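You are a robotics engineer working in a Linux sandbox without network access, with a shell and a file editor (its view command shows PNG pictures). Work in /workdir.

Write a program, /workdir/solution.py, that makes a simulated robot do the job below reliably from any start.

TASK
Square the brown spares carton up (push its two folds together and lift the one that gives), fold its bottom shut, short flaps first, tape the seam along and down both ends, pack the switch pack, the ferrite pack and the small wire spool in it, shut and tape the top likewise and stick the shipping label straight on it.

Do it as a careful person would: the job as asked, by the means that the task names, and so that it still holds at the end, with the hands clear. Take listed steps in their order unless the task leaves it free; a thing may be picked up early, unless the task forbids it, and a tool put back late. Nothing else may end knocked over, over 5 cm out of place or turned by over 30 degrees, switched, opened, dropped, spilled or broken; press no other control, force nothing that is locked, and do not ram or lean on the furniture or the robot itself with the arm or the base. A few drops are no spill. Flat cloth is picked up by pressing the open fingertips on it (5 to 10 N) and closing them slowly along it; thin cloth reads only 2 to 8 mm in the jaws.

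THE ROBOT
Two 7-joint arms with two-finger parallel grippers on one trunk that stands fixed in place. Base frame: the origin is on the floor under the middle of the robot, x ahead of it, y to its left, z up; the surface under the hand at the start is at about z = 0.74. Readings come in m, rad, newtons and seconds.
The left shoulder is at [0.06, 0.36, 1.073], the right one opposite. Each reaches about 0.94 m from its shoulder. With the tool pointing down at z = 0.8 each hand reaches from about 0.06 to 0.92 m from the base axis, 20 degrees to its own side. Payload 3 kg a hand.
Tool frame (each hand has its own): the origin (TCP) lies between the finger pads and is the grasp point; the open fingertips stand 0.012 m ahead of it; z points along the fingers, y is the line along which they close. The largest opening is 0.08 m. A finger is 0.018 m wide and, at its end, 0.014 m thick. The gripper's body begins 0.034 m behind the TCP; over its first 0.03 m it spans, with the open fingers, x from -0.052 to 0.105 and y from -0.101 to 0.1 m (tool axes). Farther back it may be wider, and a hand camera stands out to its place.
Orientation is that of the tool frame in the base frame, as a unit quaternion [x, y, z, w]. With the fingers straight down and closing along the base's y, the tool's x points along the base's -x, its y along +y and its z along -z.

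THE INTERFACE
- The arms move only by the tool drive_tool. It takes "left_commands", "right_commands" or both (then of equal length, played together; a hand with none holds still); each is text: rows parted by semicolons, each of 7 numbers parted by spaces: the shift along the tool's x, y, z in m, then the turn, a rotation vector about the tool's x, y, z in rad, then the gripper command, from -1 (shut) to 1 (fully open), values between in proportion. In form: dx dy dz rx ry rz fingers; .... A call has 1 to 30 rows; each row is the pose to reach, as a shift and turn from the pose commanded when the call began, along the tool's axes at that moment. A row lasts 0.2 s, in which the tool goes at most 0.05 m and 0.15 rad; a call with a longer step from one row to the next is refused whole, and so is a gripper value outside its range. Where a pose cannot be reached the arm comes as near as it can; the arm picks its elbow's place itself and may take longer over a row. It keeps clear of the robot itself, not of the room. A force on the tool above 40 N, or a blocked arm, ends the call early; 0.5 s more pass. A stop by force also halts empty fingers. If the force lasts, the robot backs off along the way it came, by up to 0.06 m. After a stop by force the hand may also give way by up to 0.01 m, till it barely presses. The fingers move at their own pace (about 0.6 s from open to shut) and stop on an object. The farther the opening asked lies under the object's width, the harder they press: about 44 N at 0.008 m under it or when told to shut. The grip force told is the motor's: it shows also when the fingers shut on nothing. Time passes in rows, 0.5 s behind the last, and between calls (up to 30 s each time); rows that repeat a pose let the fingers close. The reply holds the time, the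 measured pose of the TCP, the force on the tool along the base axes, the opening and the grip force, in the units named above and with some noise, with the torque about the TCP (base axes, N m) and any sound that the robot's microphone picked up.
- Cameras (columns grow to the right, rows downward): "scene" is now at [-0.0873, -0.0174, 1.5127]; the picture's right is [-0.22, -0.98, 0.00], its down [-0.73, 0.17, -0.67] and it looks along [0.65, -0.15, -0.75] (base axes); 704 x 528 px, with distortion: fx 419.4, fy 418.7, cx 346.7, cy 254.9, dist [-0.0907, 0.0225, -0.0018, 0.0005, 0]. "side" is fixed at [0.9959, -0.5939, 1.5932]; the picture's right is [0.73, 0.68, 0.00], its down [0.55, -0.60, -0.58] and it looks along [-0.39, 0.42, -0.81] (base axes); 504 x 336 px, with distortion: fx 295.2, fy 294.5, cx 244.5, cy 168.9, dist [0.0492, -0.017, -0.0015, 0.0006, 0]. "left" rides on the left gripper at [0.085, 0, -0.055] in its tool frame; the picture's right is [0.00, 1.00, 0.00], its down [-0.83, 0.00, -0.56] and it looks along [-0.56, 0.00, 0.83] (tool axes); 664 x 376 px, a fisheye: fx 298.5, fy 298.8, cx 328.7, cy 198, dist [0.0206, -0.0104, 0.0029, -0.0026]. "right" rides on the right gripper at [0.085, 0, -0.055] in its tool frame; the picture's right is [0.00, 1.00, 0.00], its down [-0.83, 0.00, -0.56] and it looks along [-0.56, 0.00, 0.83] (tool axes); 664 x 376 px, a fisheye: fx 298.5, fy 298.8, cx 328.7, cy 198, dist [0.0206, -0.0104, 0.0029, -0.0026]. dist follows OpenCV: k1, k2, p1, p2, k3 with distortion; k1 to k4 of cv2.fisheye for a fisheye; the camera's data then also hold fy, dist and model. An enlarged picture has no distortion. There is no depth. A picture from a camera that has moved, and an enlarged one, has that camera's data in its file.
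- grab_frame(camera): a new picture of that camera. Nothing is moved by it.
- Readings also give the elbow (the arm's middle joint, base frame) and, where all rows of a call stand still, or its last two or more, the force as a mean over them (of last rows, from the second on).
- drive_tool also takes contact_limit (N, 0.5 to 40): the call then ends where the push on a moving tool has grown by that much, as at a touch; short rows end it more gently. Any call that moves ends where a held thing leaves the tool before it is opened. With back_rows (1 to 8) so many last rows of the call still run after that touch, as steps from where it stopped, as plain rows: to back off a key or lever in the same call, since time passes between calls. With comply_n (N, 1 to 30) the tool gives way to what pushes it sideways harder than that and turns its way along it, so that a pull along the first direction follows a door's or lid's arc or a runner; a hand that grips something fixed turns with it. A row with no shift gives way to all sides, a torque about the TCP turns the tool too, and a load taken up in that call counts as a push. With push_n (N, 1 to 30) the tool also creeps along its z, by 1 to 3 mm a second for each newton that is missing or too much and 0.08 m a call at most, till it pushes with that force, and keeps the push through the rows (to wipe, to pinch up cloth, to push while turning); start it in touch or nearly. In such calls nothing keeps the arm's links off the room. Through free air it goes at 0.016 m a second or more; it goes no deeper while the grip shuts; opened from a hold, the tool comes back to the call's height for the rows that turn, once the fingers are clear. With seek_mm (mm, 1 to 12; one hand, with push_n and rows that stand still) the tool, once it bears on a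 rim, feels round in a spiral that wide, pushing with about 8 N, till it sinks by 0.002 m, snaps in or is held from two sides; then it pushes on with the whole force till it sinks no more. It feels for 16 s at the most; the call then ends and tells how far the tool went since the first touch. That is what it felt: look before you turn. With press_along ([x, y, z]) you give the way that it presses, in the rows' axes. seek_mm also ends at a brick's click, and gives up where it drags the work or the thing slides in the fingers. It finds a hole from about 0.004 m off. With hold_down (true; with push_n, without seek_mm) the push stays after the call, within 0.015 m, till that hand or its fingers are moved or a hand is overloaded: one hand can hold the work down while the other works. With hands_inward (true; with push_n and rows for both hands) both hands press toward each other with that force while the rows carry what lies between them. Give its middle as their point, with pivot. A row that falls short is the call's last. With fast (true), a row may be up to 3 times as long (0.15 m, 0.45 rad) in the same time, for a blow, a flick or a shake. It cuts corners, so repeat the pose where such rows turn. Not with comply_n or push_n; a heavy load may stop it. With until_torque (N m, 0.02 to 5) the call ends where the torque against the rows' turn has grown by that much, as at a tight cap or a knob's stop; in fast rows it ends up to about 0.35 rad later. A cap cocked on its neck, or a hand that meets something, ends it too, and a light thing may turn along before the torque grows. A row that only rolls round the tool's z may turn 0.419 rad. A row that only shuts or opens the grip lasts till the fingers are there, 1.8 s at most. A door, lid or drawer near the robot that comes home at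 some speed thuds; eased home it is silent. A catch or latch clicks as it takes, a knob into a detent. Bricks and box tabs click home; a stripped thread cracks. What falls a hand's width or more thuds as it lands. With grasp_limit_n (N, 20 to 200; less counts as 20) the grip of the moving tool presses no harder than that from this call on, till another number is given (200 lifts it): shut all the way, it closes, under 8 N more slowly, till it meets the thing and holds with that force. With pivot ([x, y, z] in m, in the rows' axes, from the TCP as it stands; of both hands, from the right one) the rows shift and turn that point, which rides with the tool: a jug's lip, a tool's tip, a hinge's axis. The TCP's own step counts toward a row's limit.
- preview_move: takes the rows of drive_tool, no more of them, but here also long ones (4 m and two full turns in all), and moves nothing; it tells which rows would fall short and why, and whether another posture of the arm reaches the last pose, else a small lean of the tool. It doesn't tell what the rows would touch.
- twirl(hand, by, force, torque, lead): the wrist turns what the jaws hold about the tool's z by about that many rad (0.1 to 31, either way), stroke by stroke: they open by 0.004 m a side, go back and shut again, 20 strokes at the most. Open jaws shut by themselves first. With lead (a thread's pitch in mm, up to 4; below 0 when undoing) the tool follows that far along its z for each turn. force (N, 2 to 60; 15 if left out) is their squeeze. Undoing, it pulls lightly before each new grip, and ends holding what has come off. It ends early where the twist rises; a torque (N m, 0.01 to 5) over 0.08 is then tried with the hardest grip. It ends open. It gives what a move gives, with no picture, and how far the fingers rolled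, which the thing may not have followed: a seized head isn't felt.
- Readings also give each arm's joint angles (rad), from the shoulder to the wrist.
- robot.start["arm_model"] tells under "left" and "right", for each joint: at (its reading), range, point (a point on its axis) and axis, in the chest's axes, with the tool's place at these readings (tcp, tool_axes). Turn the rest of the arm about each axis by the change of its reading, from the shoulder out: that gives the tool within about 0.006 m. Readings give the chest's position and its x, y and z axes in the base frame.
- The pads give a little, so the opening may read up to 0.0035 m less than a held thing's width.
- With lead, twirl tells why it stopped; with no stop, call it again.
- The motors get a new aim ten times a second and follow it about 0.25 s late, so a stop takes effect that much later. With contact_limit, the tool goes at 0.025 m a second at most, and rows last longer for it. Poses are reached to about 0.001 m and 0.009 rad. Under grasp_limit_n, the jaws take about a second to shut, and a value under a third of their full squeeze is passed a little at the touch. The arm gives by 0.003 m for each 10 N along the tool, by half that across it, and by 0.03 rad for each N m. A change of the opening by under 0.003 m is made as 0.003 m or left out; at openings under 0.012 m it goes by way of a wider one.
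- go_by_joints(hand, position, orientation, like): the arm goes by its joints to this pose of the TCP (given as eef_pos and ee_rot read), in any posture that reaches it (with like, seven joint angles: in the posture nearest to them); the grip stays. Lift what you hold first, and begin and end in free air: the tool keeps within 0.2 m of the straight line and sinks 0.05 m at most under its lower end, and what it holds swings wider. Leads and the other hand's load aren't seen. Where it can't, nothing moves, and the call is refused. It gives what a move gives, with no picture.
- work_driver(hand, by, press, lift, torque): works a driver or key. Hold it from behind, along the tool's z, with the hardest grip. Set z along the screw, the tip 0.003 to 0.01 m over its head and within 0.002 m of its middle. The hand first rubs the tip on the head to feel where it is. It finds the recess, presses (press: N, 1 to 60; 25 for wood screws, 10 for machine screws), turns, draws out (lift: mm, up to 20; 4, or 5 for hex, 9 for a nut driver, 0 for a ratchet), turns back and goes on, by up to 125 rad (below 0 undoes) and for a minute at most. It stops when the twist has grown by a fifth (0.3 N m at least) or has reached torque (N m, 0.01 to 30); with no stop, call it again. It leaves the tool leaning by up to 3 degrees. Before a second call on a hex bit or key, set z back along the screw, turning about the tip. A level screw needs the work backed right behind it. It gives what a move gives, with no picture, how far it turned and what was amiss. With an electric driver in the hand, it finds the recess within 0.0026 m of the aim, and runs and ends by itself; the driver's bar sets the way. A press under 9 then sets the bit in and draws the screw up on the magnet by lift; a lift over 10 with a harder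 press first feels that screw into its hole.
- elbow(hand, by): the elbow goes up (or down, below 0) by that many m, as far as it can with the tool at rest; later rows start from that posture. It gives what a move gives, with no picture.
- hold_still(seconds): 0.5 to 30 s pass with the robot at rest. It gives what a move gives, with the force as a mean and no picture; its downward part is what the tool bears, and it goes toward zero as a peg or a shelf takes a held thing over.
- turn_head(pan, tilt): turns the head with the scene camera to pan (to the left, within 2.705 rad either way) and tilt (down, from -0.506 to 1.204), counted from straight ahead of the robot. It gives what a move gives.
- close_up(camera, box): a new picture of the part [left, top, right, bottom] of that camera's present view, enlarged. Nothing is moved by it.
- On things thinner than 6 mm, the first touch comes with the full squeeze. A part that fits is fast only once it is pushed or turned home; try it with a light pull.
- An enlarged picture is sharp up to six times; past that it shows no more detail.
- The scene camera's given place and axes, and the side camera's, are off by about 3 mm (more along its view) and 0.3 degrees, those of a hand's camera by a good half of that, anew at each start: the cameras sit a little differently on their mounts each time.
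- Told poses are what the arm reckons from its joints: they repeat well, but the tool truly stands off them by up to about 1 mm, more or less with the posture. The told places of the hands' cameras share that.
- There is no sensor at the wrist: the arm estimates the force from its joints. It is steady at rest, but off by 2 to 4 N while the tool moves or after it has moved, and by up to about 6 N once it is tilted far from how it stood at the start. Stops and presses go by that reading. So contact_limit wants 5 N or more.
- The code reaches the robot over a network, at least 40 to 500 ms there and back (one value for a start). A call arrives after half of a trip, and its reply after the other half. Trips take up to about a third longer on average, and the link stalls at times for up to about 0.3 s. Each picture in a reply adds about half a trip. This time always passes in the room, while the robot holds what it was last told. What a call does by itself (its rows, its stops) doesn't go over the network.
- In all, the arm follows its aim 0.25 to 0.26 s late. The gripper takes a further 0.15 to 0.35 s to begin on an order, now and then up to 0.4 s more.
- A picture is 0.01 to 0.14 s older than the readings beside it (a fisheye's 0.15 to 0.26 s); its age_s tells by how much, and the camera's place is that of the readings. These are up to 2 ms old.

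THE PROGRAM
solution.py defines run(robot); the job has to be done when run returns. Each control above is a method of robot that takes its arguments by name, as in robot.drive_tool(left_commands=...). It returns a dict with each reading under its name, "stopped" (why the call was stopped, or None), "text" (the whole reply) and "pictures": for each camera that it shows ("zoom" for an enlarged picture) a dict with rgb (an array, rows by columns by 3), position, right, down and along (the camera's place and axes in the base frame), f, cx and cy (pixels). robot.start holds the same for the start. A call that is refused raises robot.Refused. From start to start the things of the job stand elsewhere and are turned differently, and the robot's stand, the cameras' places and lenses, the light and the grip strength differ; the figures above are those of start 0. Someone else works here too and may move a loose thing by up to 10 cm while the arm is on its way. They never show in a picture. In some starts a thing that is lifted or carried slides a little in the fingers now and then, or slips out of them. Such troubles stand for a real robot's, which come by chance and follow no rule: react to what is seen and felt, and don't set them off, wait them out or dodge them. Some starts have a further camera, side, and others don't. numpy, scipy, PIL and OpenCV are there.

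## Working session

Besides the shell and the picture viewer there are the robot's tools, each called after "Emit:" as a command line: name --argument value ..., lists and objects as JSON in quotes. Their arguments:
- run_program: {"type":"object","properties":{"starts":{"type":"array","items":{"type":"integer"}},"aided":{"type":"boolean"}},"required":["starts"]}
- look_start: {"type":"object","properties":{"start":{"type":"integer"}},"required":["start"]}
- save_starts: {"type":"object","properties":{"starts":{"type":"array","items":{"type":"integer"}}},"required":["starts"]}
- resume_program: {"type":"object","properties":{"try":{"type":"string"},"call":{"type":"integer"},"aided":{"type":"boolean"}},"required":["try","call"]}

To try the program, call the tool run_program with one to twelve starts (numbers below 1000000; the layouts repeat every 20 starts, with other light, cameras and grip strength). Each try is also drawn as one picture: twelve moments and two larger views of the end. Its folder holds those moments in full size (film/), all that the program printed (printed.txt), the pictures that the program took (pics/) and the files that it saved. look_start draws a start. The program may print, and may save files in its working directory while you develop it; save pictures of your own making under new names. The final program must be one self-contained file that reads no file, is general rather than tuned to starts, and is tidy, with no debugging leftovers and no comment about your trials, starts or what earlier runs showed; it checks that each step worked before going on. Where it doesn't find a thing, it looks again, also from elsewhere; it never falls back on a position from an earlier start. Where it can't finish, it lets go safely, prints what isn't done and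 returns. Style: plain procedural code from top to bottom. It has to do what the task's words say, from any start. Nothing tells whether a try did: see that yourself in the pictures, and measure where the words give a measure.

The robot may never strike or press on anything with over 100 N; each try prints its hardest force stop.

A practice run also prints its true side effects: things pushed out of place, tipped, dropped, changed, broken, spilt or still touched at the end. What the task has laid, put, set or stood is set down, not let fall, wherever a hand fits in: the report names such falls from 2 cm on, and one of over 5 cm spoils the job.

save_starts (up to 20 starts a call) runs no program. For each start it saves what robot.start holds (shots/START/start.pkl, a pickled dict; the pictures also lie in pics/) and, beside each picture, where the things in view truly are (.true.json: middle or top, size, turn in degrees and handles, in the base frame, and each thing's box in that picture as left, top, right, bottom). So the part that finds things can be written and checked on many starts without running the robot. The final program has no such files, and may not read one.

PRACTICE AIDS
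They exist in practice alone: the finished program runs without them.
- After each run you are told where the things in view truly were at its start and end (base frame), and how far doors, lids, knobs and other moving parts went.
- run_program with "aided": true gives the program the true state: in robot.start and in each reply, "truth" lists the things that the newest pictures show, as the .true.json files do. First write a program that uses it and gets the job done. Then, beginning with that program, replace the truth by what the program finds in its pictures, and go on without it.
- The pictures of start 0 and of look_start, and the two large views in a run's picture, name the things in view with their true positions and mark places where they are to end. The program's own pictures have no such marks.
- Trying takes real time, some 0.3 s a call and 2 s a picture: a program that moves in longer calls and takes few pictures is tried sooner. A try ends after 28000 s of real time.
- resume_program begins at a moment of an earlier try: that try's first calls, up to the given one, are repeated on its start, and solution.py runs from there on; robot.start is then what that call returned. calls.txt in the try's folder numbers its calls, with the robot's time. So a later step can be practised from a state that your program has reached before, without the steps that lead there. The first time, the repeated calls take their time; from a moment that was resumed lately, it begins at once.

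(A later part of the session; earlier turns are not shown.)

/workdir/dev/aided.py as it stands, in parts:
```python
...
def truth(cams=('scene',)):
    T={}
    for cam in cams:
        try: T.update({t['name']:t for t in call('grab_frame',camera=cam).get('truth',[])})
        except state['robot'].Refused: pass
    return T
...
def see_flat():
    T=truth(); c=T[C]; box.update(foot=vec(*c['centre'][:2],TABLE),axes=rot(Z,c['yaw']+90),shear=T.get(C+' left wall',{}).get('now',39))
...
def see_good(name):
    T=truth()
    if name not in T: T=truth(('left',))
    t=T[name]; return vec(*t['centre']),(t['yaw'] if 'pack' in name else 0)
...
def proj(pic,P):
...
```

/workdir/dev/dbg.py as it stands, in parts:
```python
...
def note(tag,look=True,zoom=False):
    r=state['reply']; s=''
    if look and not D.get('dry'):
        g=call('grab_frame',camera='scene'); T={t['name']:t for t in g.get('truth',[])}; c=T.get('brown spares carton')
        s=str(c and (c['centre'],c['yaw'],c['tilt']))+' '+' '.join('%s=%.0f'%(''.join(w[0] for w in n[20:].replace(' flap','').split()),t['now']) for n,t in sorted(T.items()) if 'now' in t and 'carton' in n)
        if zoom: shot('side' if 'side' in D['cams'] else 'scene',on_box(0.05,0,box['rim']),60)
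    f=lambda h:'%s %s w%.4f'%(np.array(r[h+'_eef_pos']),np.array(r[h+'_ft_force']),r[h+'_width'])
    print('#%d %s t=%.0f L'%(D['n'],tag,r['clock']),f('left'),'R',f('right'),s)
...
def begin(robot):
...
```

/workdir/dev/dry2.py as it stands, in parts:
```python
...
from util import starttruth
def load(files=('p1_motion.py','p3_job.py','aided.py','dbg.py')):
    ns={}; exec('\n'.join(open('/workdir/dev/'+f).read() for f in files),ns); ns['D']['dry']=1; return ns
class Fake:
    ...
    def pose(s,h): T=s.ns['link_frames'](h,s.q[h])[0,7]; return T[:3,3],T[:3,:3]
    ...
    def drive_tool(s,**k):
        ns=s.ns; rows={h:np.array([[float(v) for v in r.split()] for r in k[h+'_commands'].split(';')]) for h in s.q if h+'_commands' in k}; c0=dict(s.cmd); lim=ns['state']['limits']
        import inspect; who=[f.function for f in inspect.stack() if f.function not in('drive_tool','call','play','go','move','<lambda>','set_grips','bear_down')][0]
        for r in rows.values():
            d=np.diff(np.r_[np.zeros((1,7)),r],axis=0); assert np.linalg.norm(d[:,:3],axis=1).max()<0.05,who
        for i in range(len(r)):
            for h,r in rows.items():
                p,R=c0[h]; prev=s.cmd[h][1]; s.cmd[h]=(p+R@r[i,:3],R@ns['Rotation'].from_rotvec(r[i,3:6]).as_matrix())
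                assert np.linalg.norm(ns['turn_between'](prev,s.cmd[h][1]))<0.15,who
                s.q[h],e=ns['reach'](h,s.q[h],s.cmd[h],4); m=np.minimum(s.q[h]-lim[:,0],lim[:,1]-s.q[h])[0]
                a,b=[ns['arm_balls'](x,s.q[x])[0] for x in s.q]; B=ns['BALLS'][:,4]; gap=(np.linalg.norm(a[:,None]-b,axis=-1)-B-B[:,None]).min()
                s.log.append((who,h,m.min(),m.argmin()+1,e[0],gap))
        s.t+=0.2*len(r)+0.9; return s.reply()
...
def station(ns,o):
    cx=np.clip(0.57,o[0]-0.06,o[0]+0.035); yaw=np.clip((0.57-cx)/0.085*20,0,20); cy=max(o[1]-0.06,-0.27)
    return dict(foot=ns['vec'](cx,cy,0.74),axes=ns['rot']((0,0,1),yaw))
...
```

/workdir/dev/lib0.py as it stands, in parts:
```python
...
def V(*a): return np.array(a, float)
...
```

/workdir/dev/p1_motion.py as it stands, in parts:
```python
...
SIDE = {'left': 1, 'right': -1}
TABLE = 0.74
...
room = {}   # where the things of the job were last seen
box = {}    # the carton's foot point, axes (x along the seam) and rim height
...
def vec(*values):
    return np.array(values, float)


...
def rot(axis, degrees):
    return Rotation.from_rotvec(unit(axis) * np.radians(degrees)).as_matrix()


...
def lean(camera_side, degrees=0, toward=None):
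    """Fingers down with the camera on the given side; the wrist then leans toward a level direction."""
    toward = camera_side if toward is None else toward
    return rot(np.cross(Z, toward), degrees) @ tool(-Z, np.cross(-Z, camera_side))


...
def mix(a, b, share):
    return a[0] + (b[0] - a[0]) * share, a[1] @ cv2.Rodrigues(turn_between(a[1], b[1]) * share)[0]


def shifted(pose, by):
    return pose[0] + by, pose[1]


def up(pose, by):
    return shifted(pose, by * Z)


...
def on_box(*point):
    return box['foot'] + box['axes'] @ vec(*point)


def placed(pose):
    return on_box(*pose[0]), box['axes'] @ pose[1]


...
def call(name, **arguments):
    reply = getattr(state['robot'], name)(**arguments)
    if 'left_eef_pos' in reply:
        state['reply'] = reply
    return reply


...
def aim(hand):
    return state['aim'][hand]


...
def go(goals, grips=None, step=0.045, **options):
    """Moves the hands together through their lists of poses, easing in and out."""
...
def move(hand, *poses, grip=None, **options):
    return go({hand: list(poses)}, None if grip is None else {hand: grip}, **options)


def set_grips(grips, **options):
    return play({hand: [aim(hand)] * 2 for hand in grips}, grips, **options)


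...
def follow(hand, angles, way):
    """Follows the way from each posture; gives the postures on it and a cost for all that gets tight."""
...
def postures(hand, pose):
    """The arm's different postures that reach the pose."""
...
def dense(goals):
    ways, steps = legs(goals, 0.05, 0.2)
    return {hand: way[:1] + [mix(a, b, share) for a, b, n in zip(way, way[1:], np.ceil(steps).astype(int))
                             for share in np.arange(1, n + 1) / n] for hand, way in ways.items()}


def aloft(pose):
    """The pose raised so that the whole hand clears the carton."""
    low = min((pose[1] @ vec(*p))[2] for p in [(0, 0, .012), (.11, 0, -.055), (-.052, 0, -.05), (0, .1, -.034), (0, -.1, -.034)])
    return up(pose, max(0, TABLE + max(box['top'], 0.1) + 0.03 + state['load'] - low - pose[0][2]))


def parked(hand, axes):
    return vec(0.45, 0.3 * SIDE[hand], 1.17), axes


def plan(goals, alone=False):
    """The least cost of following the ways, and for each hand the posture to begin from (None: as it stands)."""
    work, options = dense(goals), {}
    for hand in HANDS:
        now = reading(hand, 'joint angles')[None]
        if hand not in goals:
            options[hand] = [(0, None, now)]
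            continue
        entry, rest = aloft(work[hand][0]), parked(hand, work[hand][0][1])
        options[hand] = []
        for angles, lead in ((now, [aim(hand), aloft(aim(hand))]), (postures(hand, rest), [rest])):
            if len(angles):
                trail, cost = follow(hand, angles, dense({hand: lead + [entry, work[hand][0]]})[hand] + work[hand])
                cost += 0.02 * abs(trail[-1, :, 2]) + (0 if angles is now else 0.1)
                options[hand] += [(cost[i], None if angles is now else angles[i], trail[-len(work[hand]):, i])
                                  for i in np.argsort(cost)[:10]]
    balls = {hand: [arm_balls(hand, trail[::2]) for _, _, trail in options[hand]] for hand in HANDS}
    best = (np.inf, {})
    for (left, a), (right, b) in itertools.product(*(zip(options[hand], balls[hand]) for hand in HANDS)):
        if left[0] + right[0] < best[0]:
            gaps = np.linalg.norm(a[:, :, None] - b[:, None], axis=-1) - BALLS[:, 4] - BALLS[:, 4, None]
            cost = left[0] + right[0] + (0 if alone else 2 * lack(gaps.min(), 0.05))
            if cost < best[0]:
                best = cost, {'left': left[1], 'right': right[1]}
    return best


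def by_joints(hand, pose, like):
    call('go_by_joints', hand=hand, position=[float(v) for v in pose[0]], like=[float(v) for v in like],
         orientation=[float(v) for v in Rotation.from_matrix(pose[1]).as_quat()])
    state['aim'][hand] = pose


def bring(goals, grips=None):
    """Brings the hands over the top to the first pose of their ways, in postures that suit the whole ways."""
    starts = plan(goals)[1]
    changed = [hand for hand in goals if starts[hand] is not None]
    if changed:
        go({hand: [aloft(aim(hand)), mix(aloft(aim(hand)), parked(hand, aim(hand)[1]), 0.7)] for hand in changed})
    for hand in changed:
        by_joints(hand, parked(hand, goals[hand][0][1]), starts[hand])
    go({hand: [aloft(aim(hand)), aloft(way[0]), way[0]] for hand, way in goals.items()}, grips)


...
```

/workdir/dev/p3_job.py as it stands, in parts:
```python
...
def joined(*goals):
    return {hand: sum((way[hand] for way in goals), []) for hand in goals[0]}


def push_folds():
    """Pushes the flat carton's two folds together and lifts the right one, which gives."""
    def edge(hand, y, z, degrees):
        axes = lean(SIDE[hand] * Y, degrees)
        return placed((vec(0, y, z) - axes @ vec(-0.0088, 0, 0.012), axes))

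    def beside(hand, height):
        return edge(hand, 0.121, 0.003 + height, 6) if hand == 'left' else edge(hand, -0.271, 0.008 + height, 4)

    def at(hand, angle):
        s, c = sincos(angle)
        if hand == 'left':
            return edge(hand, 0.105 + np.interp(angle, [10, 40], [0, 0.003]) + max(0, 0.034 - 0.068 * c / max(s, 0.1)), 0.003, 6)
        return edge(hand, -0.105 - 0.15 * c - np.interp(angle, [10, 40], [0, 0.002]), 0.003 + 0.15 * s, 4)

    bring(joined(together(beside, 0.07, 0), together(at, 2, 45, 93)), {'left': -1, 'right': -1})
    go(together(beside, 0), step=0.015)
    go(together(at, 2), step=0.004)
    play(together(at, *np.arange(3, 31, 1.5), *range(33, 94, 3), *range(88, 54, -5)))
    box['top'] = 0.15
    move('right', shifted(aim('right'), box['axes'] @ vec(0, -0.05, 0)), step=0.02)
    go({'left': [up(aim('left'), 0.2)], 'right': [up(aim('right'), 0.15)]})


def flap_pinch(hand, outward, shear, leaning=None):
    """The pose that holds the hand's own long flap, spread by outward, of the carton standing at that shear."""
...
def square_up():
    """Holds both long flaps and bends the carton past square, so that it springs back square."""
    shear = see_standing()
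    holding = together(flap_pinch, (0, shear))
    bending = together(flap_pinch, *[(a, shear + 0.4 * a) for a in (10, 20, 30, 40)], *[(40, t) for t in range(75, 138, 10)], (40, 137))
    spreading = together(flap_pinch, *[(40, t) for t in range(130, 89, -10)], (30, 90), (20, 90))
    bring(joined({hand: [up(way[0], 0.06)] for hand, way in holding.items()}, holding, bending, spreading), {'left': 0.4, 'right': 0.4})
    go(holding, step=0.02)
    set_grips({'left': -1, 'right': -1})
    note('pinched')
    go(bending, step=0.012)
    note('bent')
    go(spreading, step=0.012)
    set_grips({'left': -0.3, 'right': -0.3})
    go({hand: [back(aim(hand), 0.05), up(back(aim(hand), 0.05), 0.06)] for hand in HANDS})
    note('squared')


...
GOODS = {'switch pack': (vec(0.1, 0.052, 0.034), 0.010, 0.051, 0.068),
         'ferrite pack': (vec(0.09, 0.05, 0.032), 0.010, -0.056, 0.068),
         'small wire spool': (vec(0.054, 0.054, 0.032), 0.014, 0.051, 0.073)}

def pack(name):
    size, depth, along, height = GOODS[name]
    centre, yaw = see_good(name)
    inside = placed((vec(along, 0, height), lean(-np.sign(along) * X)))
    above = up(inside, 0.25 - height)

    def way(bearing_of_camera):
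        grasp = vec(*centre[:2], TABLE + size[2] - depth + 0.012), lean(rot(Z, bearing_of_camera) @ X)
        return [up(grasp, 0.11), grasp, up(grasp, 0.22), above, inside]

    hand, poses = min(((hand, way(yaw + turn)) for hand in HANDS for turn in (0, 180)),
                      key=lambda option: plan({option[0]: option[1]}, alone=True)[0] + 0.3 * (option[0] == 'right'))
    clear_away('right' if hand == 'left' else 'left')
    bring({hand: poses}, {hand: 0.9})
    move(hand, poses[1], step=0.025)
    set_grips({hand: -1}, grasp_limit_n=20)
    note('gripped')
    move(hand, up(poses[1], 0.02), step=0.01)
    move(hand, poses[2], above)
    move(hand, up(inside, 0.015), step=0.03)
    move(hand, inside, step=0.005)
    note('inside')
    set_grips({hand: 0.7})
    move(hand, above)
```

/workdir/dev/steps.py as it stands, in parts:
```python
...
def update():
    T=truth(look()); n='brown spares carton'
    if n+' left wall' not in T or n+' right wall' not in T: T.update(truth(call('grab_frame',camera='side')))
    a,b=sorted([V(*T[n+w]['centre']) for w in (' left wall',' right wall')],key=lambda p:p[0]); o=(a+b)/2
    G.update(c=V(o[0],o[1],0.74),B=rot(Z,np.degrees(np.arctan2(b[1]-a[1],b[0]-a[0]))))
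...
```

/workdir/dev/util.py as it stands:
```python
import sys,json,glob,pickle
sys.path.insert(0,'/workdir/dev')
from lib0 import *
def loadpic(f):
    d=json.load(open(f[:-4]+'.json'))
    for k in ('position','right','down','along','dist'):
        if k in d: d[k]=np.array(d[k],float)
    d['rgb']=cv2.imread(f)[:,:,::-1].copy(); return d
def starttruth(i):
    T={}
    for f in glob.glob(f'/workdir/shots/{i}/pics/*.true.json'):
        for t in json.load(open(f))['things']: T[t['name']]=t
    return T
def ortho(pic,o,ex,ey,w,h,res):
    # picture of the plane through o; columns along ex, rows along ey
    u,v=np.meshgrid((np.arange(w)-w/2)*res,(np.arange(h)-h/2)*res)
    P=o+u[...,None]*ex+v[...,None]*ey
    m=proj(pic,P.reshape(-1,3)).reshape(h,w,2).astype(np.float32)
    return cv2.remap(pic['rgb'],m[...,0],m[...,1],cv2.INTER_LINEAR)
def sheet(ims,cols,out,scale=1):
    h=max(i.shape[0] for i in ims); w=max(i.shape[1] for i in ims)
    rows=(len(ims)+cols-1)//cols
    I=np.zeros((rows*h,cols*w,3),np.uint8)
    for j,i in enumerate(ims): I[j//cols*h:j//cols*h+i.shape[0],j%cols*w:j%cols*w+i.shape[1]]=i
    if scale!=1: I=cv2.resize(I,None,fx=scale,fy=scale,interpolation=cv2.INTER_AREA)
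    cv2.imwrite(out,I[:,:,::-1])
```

```bash
cd /workdir/dev; python3 - <<'E'
s=open('p1_motion.py').read()
a=s.index('def bring(')
s=s[:a]+'''def rise(hands):
    """Takes the hands straight up till they clear the carton, and on toward their own sides."""
    go({hand: [aloft(aim(hand)), mix(aloft(aim(hand)), parked(hand, aim(hand)[1]), 0.7)] for hand in hands})


def bring(goals, grips=None):
    """Brings the hands over the top to the first pose of their ways, in postures that suit the whole ways."""
    starts = plan(goals)[1]
    changed = [hand for hand in goals if starts[hand] is not None]
    if changed:
        rise(changed)
    for hand in changed:
        by_joints(hand, parked(hand, goals[hand][0][1]), starts[hand])
    go({hand: [aloft(aim(hand)), aloft(way[0]), way[0]] for hand, way in goals.items()}, grips)


def clear_away(*hands):
    """Takes free hands up and out to their sides, where they hide and hinder nothing."""
    for hand in hands:
        aside = vec(0.4, 0.6 * SIDE[hand], 1.15), lean(-X)
        if np.linalg.norm(aim(hand)[0] - aside[0]) > 0.02:
            rise([hand])
            by_joints(hand, aside, [-0.6, 0.0, 0.0, 2.0, 0.0, 1.1, -0.8 + SIDE[hand] * 0.7])
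'''
s=s.replace("max(box['top'], 0.1) + 0.03","max(box['top'], 0.1) + 0.02")
open('p1_motion.py','w').write(s)
s=open('p3_job.py').read()
a=s.index('def pack(name)')
s=s[:a]+'''def pack(name):
    size, depth, along, height = GOODS[name]
    centre, yaw = see_good(name)

    def way(bearing_of_camera, leaning):
        grasp = vec(*centre[:2], TABLE + size[2] - depth + 0.012), lean(rot(Z, bearing_of_camera) @ X, leaning)
        inside = placed((vec(along, 0, height + leaning / 3000), lean(-np.sign(along) * X, leaning)))
        return [up(grasp, 0.11), grasp, up(grasp, 0.19), up(inside, 0.22 - height), inside]

    options = [(hand, way(yaw + turn, leaning), 0.3 * (hand == 'right') + leaning / 50)
               for hand in HANDS for turn in (0, 180) for leaning in ((0, 15) if along > 0 else (0,))]
    hand, poses, _ = min(options, key=lambda option: plan({option[0]: option[1]}, alone=True)[0] + option[2])
    clear_away('right' if hand == 'left' else 'left')
    bring({hand: poses}, {hand: 0.9})
    move(hand, poses[1], step=0.025)
    set_grips({hand: -1}, grasp_limit_n=20)
    note('gripped')
    move(hand, up(poses[1], 0.02), step=0.01)
    move(hand, *poses[2:4])
    move(hand, up(poses[4], 0.015), step=0.03)
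    move(hand, poses[4], step=0.005)
    note('inside')
    set_grips({hand: 0.7})
    move(hand, poses[3])
'''
open('p3_job.py','w').write(s)
s=open('dry2.py').read()
s=s.replace("cx=np.clip(0.57,o[0]-0.06,o[0]+0.035); yaw=np.clip((0.57-cx)/0.085*20,0,20); cy=max(o[1]-0.06,-0.27)","cx=np.clip(0.54,o[0]-0.06,o[0]+0.035); yaw=np.interp(cx,[0.485,0.53,0.57,0.61],[24,21,12,3]); cy=max(o[1]-0.07,-0.27)")
s=s.replace("'set_grips','bear_down')][0]","'set_grips','bear_down','rise','bring')][0]+('/b' if 'bring' in [f.function for f in inspect.stack()] else '')")
open('dry2.py','w').write(s)
E
python3 - <<'E'
import sys; sys.path.insert(0,'/workdir/dev')
import dry2,numpy as np
ns=dry2.load(); globals().update({k:v for k,v in ns.items() if not k.startswith('__')})
f=dry2.Fake(ns,0); begin(f)
for h in HANDS:
    Q=postures(h,(vec(0.4,0.6*SIDE[h],1.15),lean(-X))); print(h,Q[np.argsort(abs(Q[:,2]))[:3]])
E
export OMP_NUM_THREADS=1; python3 dry2.py 0 1 2 3 4 5 6 7 8 9 > /tmp/a.txt 2>&1 & python3 dry2.py 10 11 12 13 14 15 16 17 18 19 > /tmp/b.txt 2>&1; wait; cat /tmp/a.txt /tmp/b.txt
```

```text
left [[-0.5467 -0.45   -0.0582  2.3245 -0.0265  1.2665 -0.5911]
 [-0.8544 -0.4598  0.2046  2.3235  0.0945  1.2708 -0.6985]
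 [-0.2484 -0.4745 -0.3113  2.3221 -0.1467  1.2773 -0.4844]]
right [[-0.5467 -0.45   -0.0582  2.3245 -0.0265  1.2665 -0.5911]
 [-0.8544 -0.4598  0.2046  2.3235  0.0945  1.2708 -0.6985]
 [-0.2484 -0.4745 -0.3113  2.3221 -0.1467  1.2773 -0.4844]]
0 [ 0.625 -0.314] t=570 squar=0.8** jumps 9 
     {'square_up/b:gap': 0.01, 'square_up:gap': 0.026}
1 [ 0.511 -0.291] t=585 squar=0.8** fold_=0.5** jumps 11 
     {'square_up/b:gap': 0.001, 'square_up:gap': 0.026, 'fold_long_flaps/b:gap': 0.029, 'spread_long_flaps/b:l6': 0.01}
2 [ 0.657 -0.102] t=558 squar=0.7* jumps 9 
     {'square_up/b:gap': -0.021, 'square_up:gap': 0.026}
3 [ 0.474 -0.203] t=570 squar=0.9** turn_=0.7* fold_=0.5** jumps 11 
     {'square_up/b:gap': -0.005, 'square_up:gap': 0.025, 'turn_over:l5': 0.07, 'spread_long_flaps/b:l5': 0.09}
4 [ 0.624 -0.135] t=565 squar=0.8** jumps 10 
     {'square_up/b:gap': 0.009, 'square_up:gap': 0.026, 'crease_short_flaps/b:gap': -0.053}
5 [ 0.666 -0.215] t=566 squar=0.8** take_=5.6* jumps 10 
     {'square_up/b:gap': 0.021, 'square_up:gap': 0.026, 'crease_short_flaps/b:gap': 0.028, 'take_gun:missr': 0.006}
6 [ 0.616 -0.208] t=581 squar=0.8** jumps 11 
     {'square_up/b:gap': 0.007, 'square_up:gap': 0.026, 'fold_long_flaps/b:gap': 0.027}
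7 [ 0.522 -0.044] t=568 squar=0.8** jumps 12 
     {'square_up/b:gap': 0.002, 'square_up:gap': 0.026}
8 [ 0.452 -0.062] t=581 squar=0.8** take_=0.6* fold_=0.6** take_=0.5* jumps 14 
     {'square_up/b:gap': -0.004, 'square_up:gap': 0.026, 'lay_tape:r4': 0.09, 'crease_short_flaps/b:gap': 0.006}
9 [ 0.581 -0.181] t=579 squar=0.7** jumps 11 
     {'square_up/b:gap': 0.002, 'square_up:gap': 0.026}
10 [ 0.666 -0.152] t=582 squar=0.7** jumps 11 
     {'square_up/b:gap': 0.022, 'square_up:gap': 0.026}
11 [ 0.528 -0.166] t=564 squar=0.7* jumps 10 
     {'square_up/b:gap': -0.063, 'square_up:gap': 0.026, 'crease_short_flaps/b:gap': -0.057}
12 [ 0.669 -0.155] t=577 squar=0.7** jumps 10 
     {'square_up/b:gap': 0.022, 'square_up:gap': 0.026}
13 [ 0.628 -0.036] t=563 squar=0.7** take_=0.5* jumps 11 
     {'square_up/b:gap': 0.012, 'square_up:gap': 0.026}
14 [ 0.608 -0.108] t=567 squar=0.8** jumps 11 
     {'square_up/b:gap': 0.005, 'square_up:gap': 0.026}
15 [ 0.619 -0.082] t=565 squar=0.7** jumps 11 
     {'square_up/b:gap': 0.007, 'square_up:gap': 0.026}
16 [ 0.479 -0.062] t=566 stand=0.5* squar=0.6* jumps 11 
     {'square_up/b:gap': -0.006, 'square_up:gap': 0.026}
17 [ 0.622 -0.168] t=588 squar=0.8** jumps 12 
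     {'square_up/b:gap': 0.011, 'square_up:gap': 0.026}
18 [ 0.586 -0.245] t=589 squar=0.8** fold_=0.5** jumps 12 
     {'square_up/b:gap': 0.001, 'square_up:gap': 0.026, 'fold_long_flaps/b:gap': 0.029, 'spread_long_flaps/b:l6': 0.02}
19 [ 0.476 -0.219] t=564 squar=0.9** turn_=0.7* fold_=0.5* jumps 10 
     {'square_up/b:gap': -0.005, 'square_up:gap': 0.025, 'fold_long_flaps/b:gap': 0.03, 'turn_over:l5': 0.08}
```

```bash
cd /workdir/dev; python3 - <<'E'
s=open('p1_motion.py').read()
s=s.replace('''def plan(goals, alone=False):''','''def crossing(hand, start, goal, paired):
    """The way over the top; hands that go together turn while they are well apart."""
    start, goal = aloft(start), aloft(goal)
    apart = [shifted(pose, max(0, 0.17 - SIDE[hand] * (pose[0] - box['foot'])[1]) * SIDE[hand] * Y) for pose in (start, goal)]
    return [start] + (apart if paired else []) + [goal]


def plan(goals, alone=False):''')
s=s.replace('''        entry, rest = aloft(work[hand][0]), parked(hand, work[hand][0][1])
        options[hand] = []
        for angles, lead in ((now, [aim(hand), aloft(aim(hand))]), (postures(hand, rest), [rest])):
            if len(angles):
                trail, cost = follow(hand, angles, dense({hand: lead + [entry, work[hand][0]]})[hand] + work[hand])
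''','''        entry, rest = work[hand][0], parked(hand, work[hand][0][1])
        options[hand] = []
        for angles, start in ((now, aim(hand)), (postures(hand, rest), rest)):
            if len(angles):
                lead = dense({hand: [start] + crossing(hand, start, entry, len(goals) > 1) + [entry]})[hand]
                trail, cost = follow(hand, angles, lead + work[hand])
''')
s=s.replace("go({hand: [aloft(aim(hand)), aloft(way[0]), way[0]] for hand, way in goals.items()}, grips)","go({hand: crossing(hand, aim(hand), way[0], len(goals) > 1) + way[:1] for hand, way in goals.items()}, grips)")
s=s.replace("[-0.6, 0.0, 0.0, 2.0, 0.0, 1.1, -0.8 + SIDE[hand] * 0.7]","[-0.6, -0.45, 0.0, 2.32, 0.0, 1.27, -0.6]")
open('p1_motion.py','w').write(s)
E
export OMP_NUM_THREADS=1; python3 dry2.py 0 1 2 3 4 5 6 7 8 9 > /tmp/a.txt 2>&1 & python3 dry2.py 10 11 12 13 14 15 16 17 18 19 > /tmp/b.txt 2>&1; wait; cat /tmp/a.txt /tmp/b.txt | paste - - | sed "s/'square_up:gap': 0.02[56]//; s/'square_up\/b:gap': 0.02[56]//"
```

```text
0 [ 0.625 -0.314] t=568 squar=0.8** jumps 7 	     {, , 'fold_long_flaps/b:gap': 0.027}
1 [ 0.511 -0.291] t=578 squar=0.7** jumps 8 	     {'square_up/b:gap': 0.023, , 'spread_long_flaps/b:l6': -0.03}
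2 [ 0.657 -0.102] t=569 squar=0.7* take_=0.5 jumps 9 	     {, , 'fold_long_flaps:gap': 0.027}
3 [ 0.474 -0.203] t=563 squar=0.7** turn_=0.7* jumps 8 	     {'square_up/b:gap': 0.016, , 'turn_over:l5': 0.07}
4 [ 0.624 -0.135] t=587 squar=0.8** jumps 12 	     {, }
5 [ 0.666 -0.215] t=569 squar=0.7** take_=5.6* jumps 9 	     {, , 'take_gun:missr': 0.006}
6 [ 0.616 -0.208] t=574 squar=0.8** jumps 8 	     {, , 'fold_long_flaps/b:gap': 0.029}
7 [ 0.522 -0.044] t=584 squar=0.8** jumps 13 	     {'square_up/b:gap': 0.022, }
8 [ 0.452 -0.062] t=592 squar=0.8** take_=0.6* take_=0.5* jumps 14 	     {'square_up/b:gap': 0.014, , 'lay_tape:r4': 0.09}
9 [ 0.581 -0.181] t=569 squar=0.7** jumps 7 	     {'square_up/b:gap': 0.023, }
10 [ 0.666 -0.152] t=586 squar=0.7** jumps 10 	     {, }
11 [ 0.528 -0.166] t=566 squar=0.7* jumps 8 	     {'square_up/b:gap': -0.008, }
12 [ 0.669 -0.155] t=580 squar=0.7** jumps 9 	     {, }
13 [ 0.628 -0.036] t=577 squar=0.8** take_=0.5* jumps 11 	     {, }
14 [ 0.608 -0.108] t=584 squar=0.8** jumps 12 	     {, }
15 [ 0.619 -0.082] t=585 squar=0.8** jumps 12 	     {, }
16 [ 0.479 -0.062] t=572 stand=0.5* squar=0.6* jumps 10 	     {'square_up/b:gap': 0.017, }
17 [ 0.622 -0.168] t=581 squar=0.8** jumps 9 	     {, }
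18 [ 0.586 -0.245] t=576 squar=0.7** jumps 8 	     {'square_up/b:gap': 0.023, , 'spread_long_flaps/b:l6': -0.03}
19 [ 0.476 -0.219] t=557 squar=0.7** turn_=0.7* jumps 7 	     {'square_up/b:gap': 0.017, , 'turn_over:l5': 0.08}
```

```bash
cd /workdir/dev; cat > t11.py <<'E'
from util import *
for i in range(20):
    T=starttruth(i); c=T['brown spares carton']; o=np.array(c['centre']); B=rot(Z,c['yaw']+90); s=''
    g=T.get('red tape gun')
    if g:
        G=rot(Z,g['yaw']); roll=(np.array(g['centre'])+G@V(.037,.009,0)-o)@B; h=(np.array(g['centre'])+G@V(-.15,-.006,0)-o)@B
        s='roll x %.3f gap %.3f handle gap %.3f gun %s %.0f'%(roll[0],-0.26-roll[1]-0.054,-0.26-h[1],np.round(g['centre'][:2],2),g['yaw'])
    for n in ('switch pack','ferrite pack'):
        t=T[n]; P=np.array([(np.array(t['centre'])+rot(Z,t['yaw'])@V(a*t['size'][0]/2,b*t['size'][1]/2,0)-o)@B for a in(-1,1) for b in (-1,1)]); k=P[:,1].argmin()
        s+=' | %s gap %.3f at x %.3f'%(n[:3],P[k,1]-0.11,P[k,0])
    print('%2d'%i,'%4.0f'%(c['yaw']+90),s)
E
python3 t11.py
```

```text
 0    5 roll x 0.003 gap 0.000 handle gap 0.085 gun [ 0.62 -0.64] 10 | swi gap 0.149 at x -0.095 | fer gap 0.132 at x -0.034
 1   -3 roll x 0.077 gap 0.001 handle gap 0.099 gun [ 0.54 -0.62] 6 | swi gap 0.067 at x -0.116 | fer gap 0.078 at x 0.045
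 2    0 roll x 0.110 gap 0.102 handle gap 0.191 gun [ 0.73 -0.53] 6 | swi gap 0.038 at x -0.101 | fer gap 0.057 at x 0.058
 3    4 roll x 0.021 gap 0.084 handle gap 0.088 gun [ 0.48 -0.6 ] -16 | swi gap 0.049 at x -0.139 | fer gap 0.048 at x -0.004
 4   -1  | swi gap 0.094 at x -0.165 | fer gap 0.130 at x -0.026
 5   -4  | swi gap 0.042 at x -0.091 | fer gap 0.110 at x 0.001
 6   12  | swi gap 0.073 at x -0.029 | fer gap 0.127 at x 0.101
 7    7 roll x 0.055 gap 0.023 handle gap 0.063 gun [ 0.58 -0.38] -2 | swi gap 0.038 at x -0.049 | fer gap 0.105 at x 0.059
 8   19  | swi gap 0.082 at x -0.001 | fer gap 0.127 at x 0.144
 9   -5  | swi gap 0.108 at x -0.139 | fer gap 0.139 at x -0.050
10   -5  | swi gap -0.022 at x -0.134 | fer gap 0.047 at x -0.048
11   -4  | swi gap 0.028 at x -0.153 | fer gap 0.069 at x 0.010
12    6  | swi gap 0.112 at x -0.129 | fer gap 0.113 at x 0.080
13   -5  | swi gap 0.044 at x -0.120 | fer gap 0.055 at x -0.033
14   10 roll x 0.040 gap 0.063 handle gap 0.139 gun [ 0.68 -0.49] 12 | swi gap 0.131 at x -0.088 | fer gap 0.052 at x 0.078
15   -7  | swi gap 0.048 at x -0.122 | fer gap 0.075 at x -0.060
16   -3  | swi gap 0.111 at x -0.099 | fer gap 0.081 at x 0.034
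17   -8  | swi gap 0.036 at x -0.141 | fer gap 0.108 at x -0.084
18  -15  | swi gap 0.055 at x -0.135 | fer gap 0.096 at x -0.025
19   -4  | swi gap 0.118 at x -0.128 | fer gap 0.104 at x -0.037
```

```bash
cd /workdir/dev; python3 - <<'E'
s=open('p3_job.py').read()
s=s.replace("""    bring(joined({hand: [up(way[0], 0.06)] for hand, way in holding.items()}, holding, bending, spreading), {'left': 0.4, 'right': 0.4})
    go(holding, step=0.02)
""","""    over = {hand: [up(flap_pinch(hand, outward, shear), 0.065) for outward in (25, 0)] for hand in HANDS}
    bring(joined(over, holding, bending, spreading), {'left': 0.4, 'right': 0.4})
    go(joined(over, holding), step=0.02)
""")
s=s.replace('''def push_folds():''','''def slide_flat(by):
    """Draws the flat carton along its length with the fingertips."""
    def at(y, height):
        return placed((vec(0, y - 0.075, 0.0105 + 0.012 + height), lean(Y)))

    bring({'left': [at(0, 0.08), at(0, 0), at(by, 0)]}, {'left': 0.2})
    move('left', at(0, 0.012), step=0.02)
    move('left', at(0, -0.01), contact_limit=5)
    note('on carton')
    move('left', shifted(aim('left'), box['axes'][:, 1] * by), step=0.006, push_n=8)
    note('slid')
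    move('left', up(aim('left'), 0.1))


def push_folds():''')
open('p3_job.py','w').write(s)
E
cat > r1.py <<'E'


def see_gun():
    T=truth()
    for cam in ('right','side'):
        if 'red tape gun' not in T: T=truth((cam,))
    if 'red tape gun' not in T:
        pic=call('grab_frame',camera='scene')['pictures']['scene']; u,v=proj(pic,on_box(0.03,-0.39,0.03))[0]
        T={t['name']:t for t in call('close_up',camera='scene',box=[int(u-70),int(v-70),int(min(704,u+70)),int(v+70)])['truth']}
    g=T['red tape gun']; room['gun']=vec(*g['centre']),g['yaw']; room.setdefault('gun home',room['gun'])
def survey():
    box.update(foot=vec(0.55,-0.1,TABLE),axes=np.eye(3),top=0.02); room['back']=0.75
    clear_away(*HANDS); see_flat(); see_gun(); o=box['foot']
    cx=np.clip(0.54,o[0]-0.06,o[0]+0.035); yaw=np.interp(cx,[0.485,0.53,0.57,0.61],[24,21,12,3])
    room.update(back=o[0]+0.275,station=dict(foot=vec(cx,max(o[1]-0.07,-0.27),TABLE),axes=rot(Z,yaw)))
def free_folds():
    c,yaw=room['gun']; gap=-0.26-0.054-((c+rot(Z,yaw)@vec(0.037,0.009,0)-box['foot'])@box['axes'])[1]; print('gap',gap)
    if gap<0.045: slide_flat(0.05-gap); see_flat()
def S(f,*a):
    def g():
        print('== %s #%d'%(f.__name__,D['n'])); f(*a)
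    return g
shut=[S(see_standing),S(spread_long_flaps),S(see_standing),S(crease_short_flaps),S(see_standing),S(fold_long_flaps),S(see_standing),S(see_gun),S(take_gun),S(lay_tape),S(put_gun_back)]
STEPS=[S(survey),S(free_folds),S(push_folds),S(see_flat),S(stand_up),S(square_up)]+shut+[S(see_standing),S(turn_over)]+shut[:3]+[S(pack,n) for n in GOODS]+shut[2:]
FIRST,LAST=0,99
def run(robot):
    begin(robot)
    try:
        for i,f in list(enumerate(STEPS))[FIRST:LAST]: print(i,end=' '); f()
        note('end')
    except (RuntimeError,robot.Refused) as e:
        import traceback; traceback.print_exc(); print('FAILED',e); note('fail')
E
cat > ../mk2.sh <<'E'
#!/bin/bash
# mk2.sh exp.py ["python tail"]
cd /workdir; cat dev/p1_motion.py dev/p3_job.py dev/aided.py dev/dbg.py dev/$1 > solution.py
echo "$2" >> solution.py
python3 -c "import ast;ast.parse(open('solution.py').read())"
E
chmod +x ../mk2.sh; ../mk2.sh r1.py
```

```text
(no output)
```

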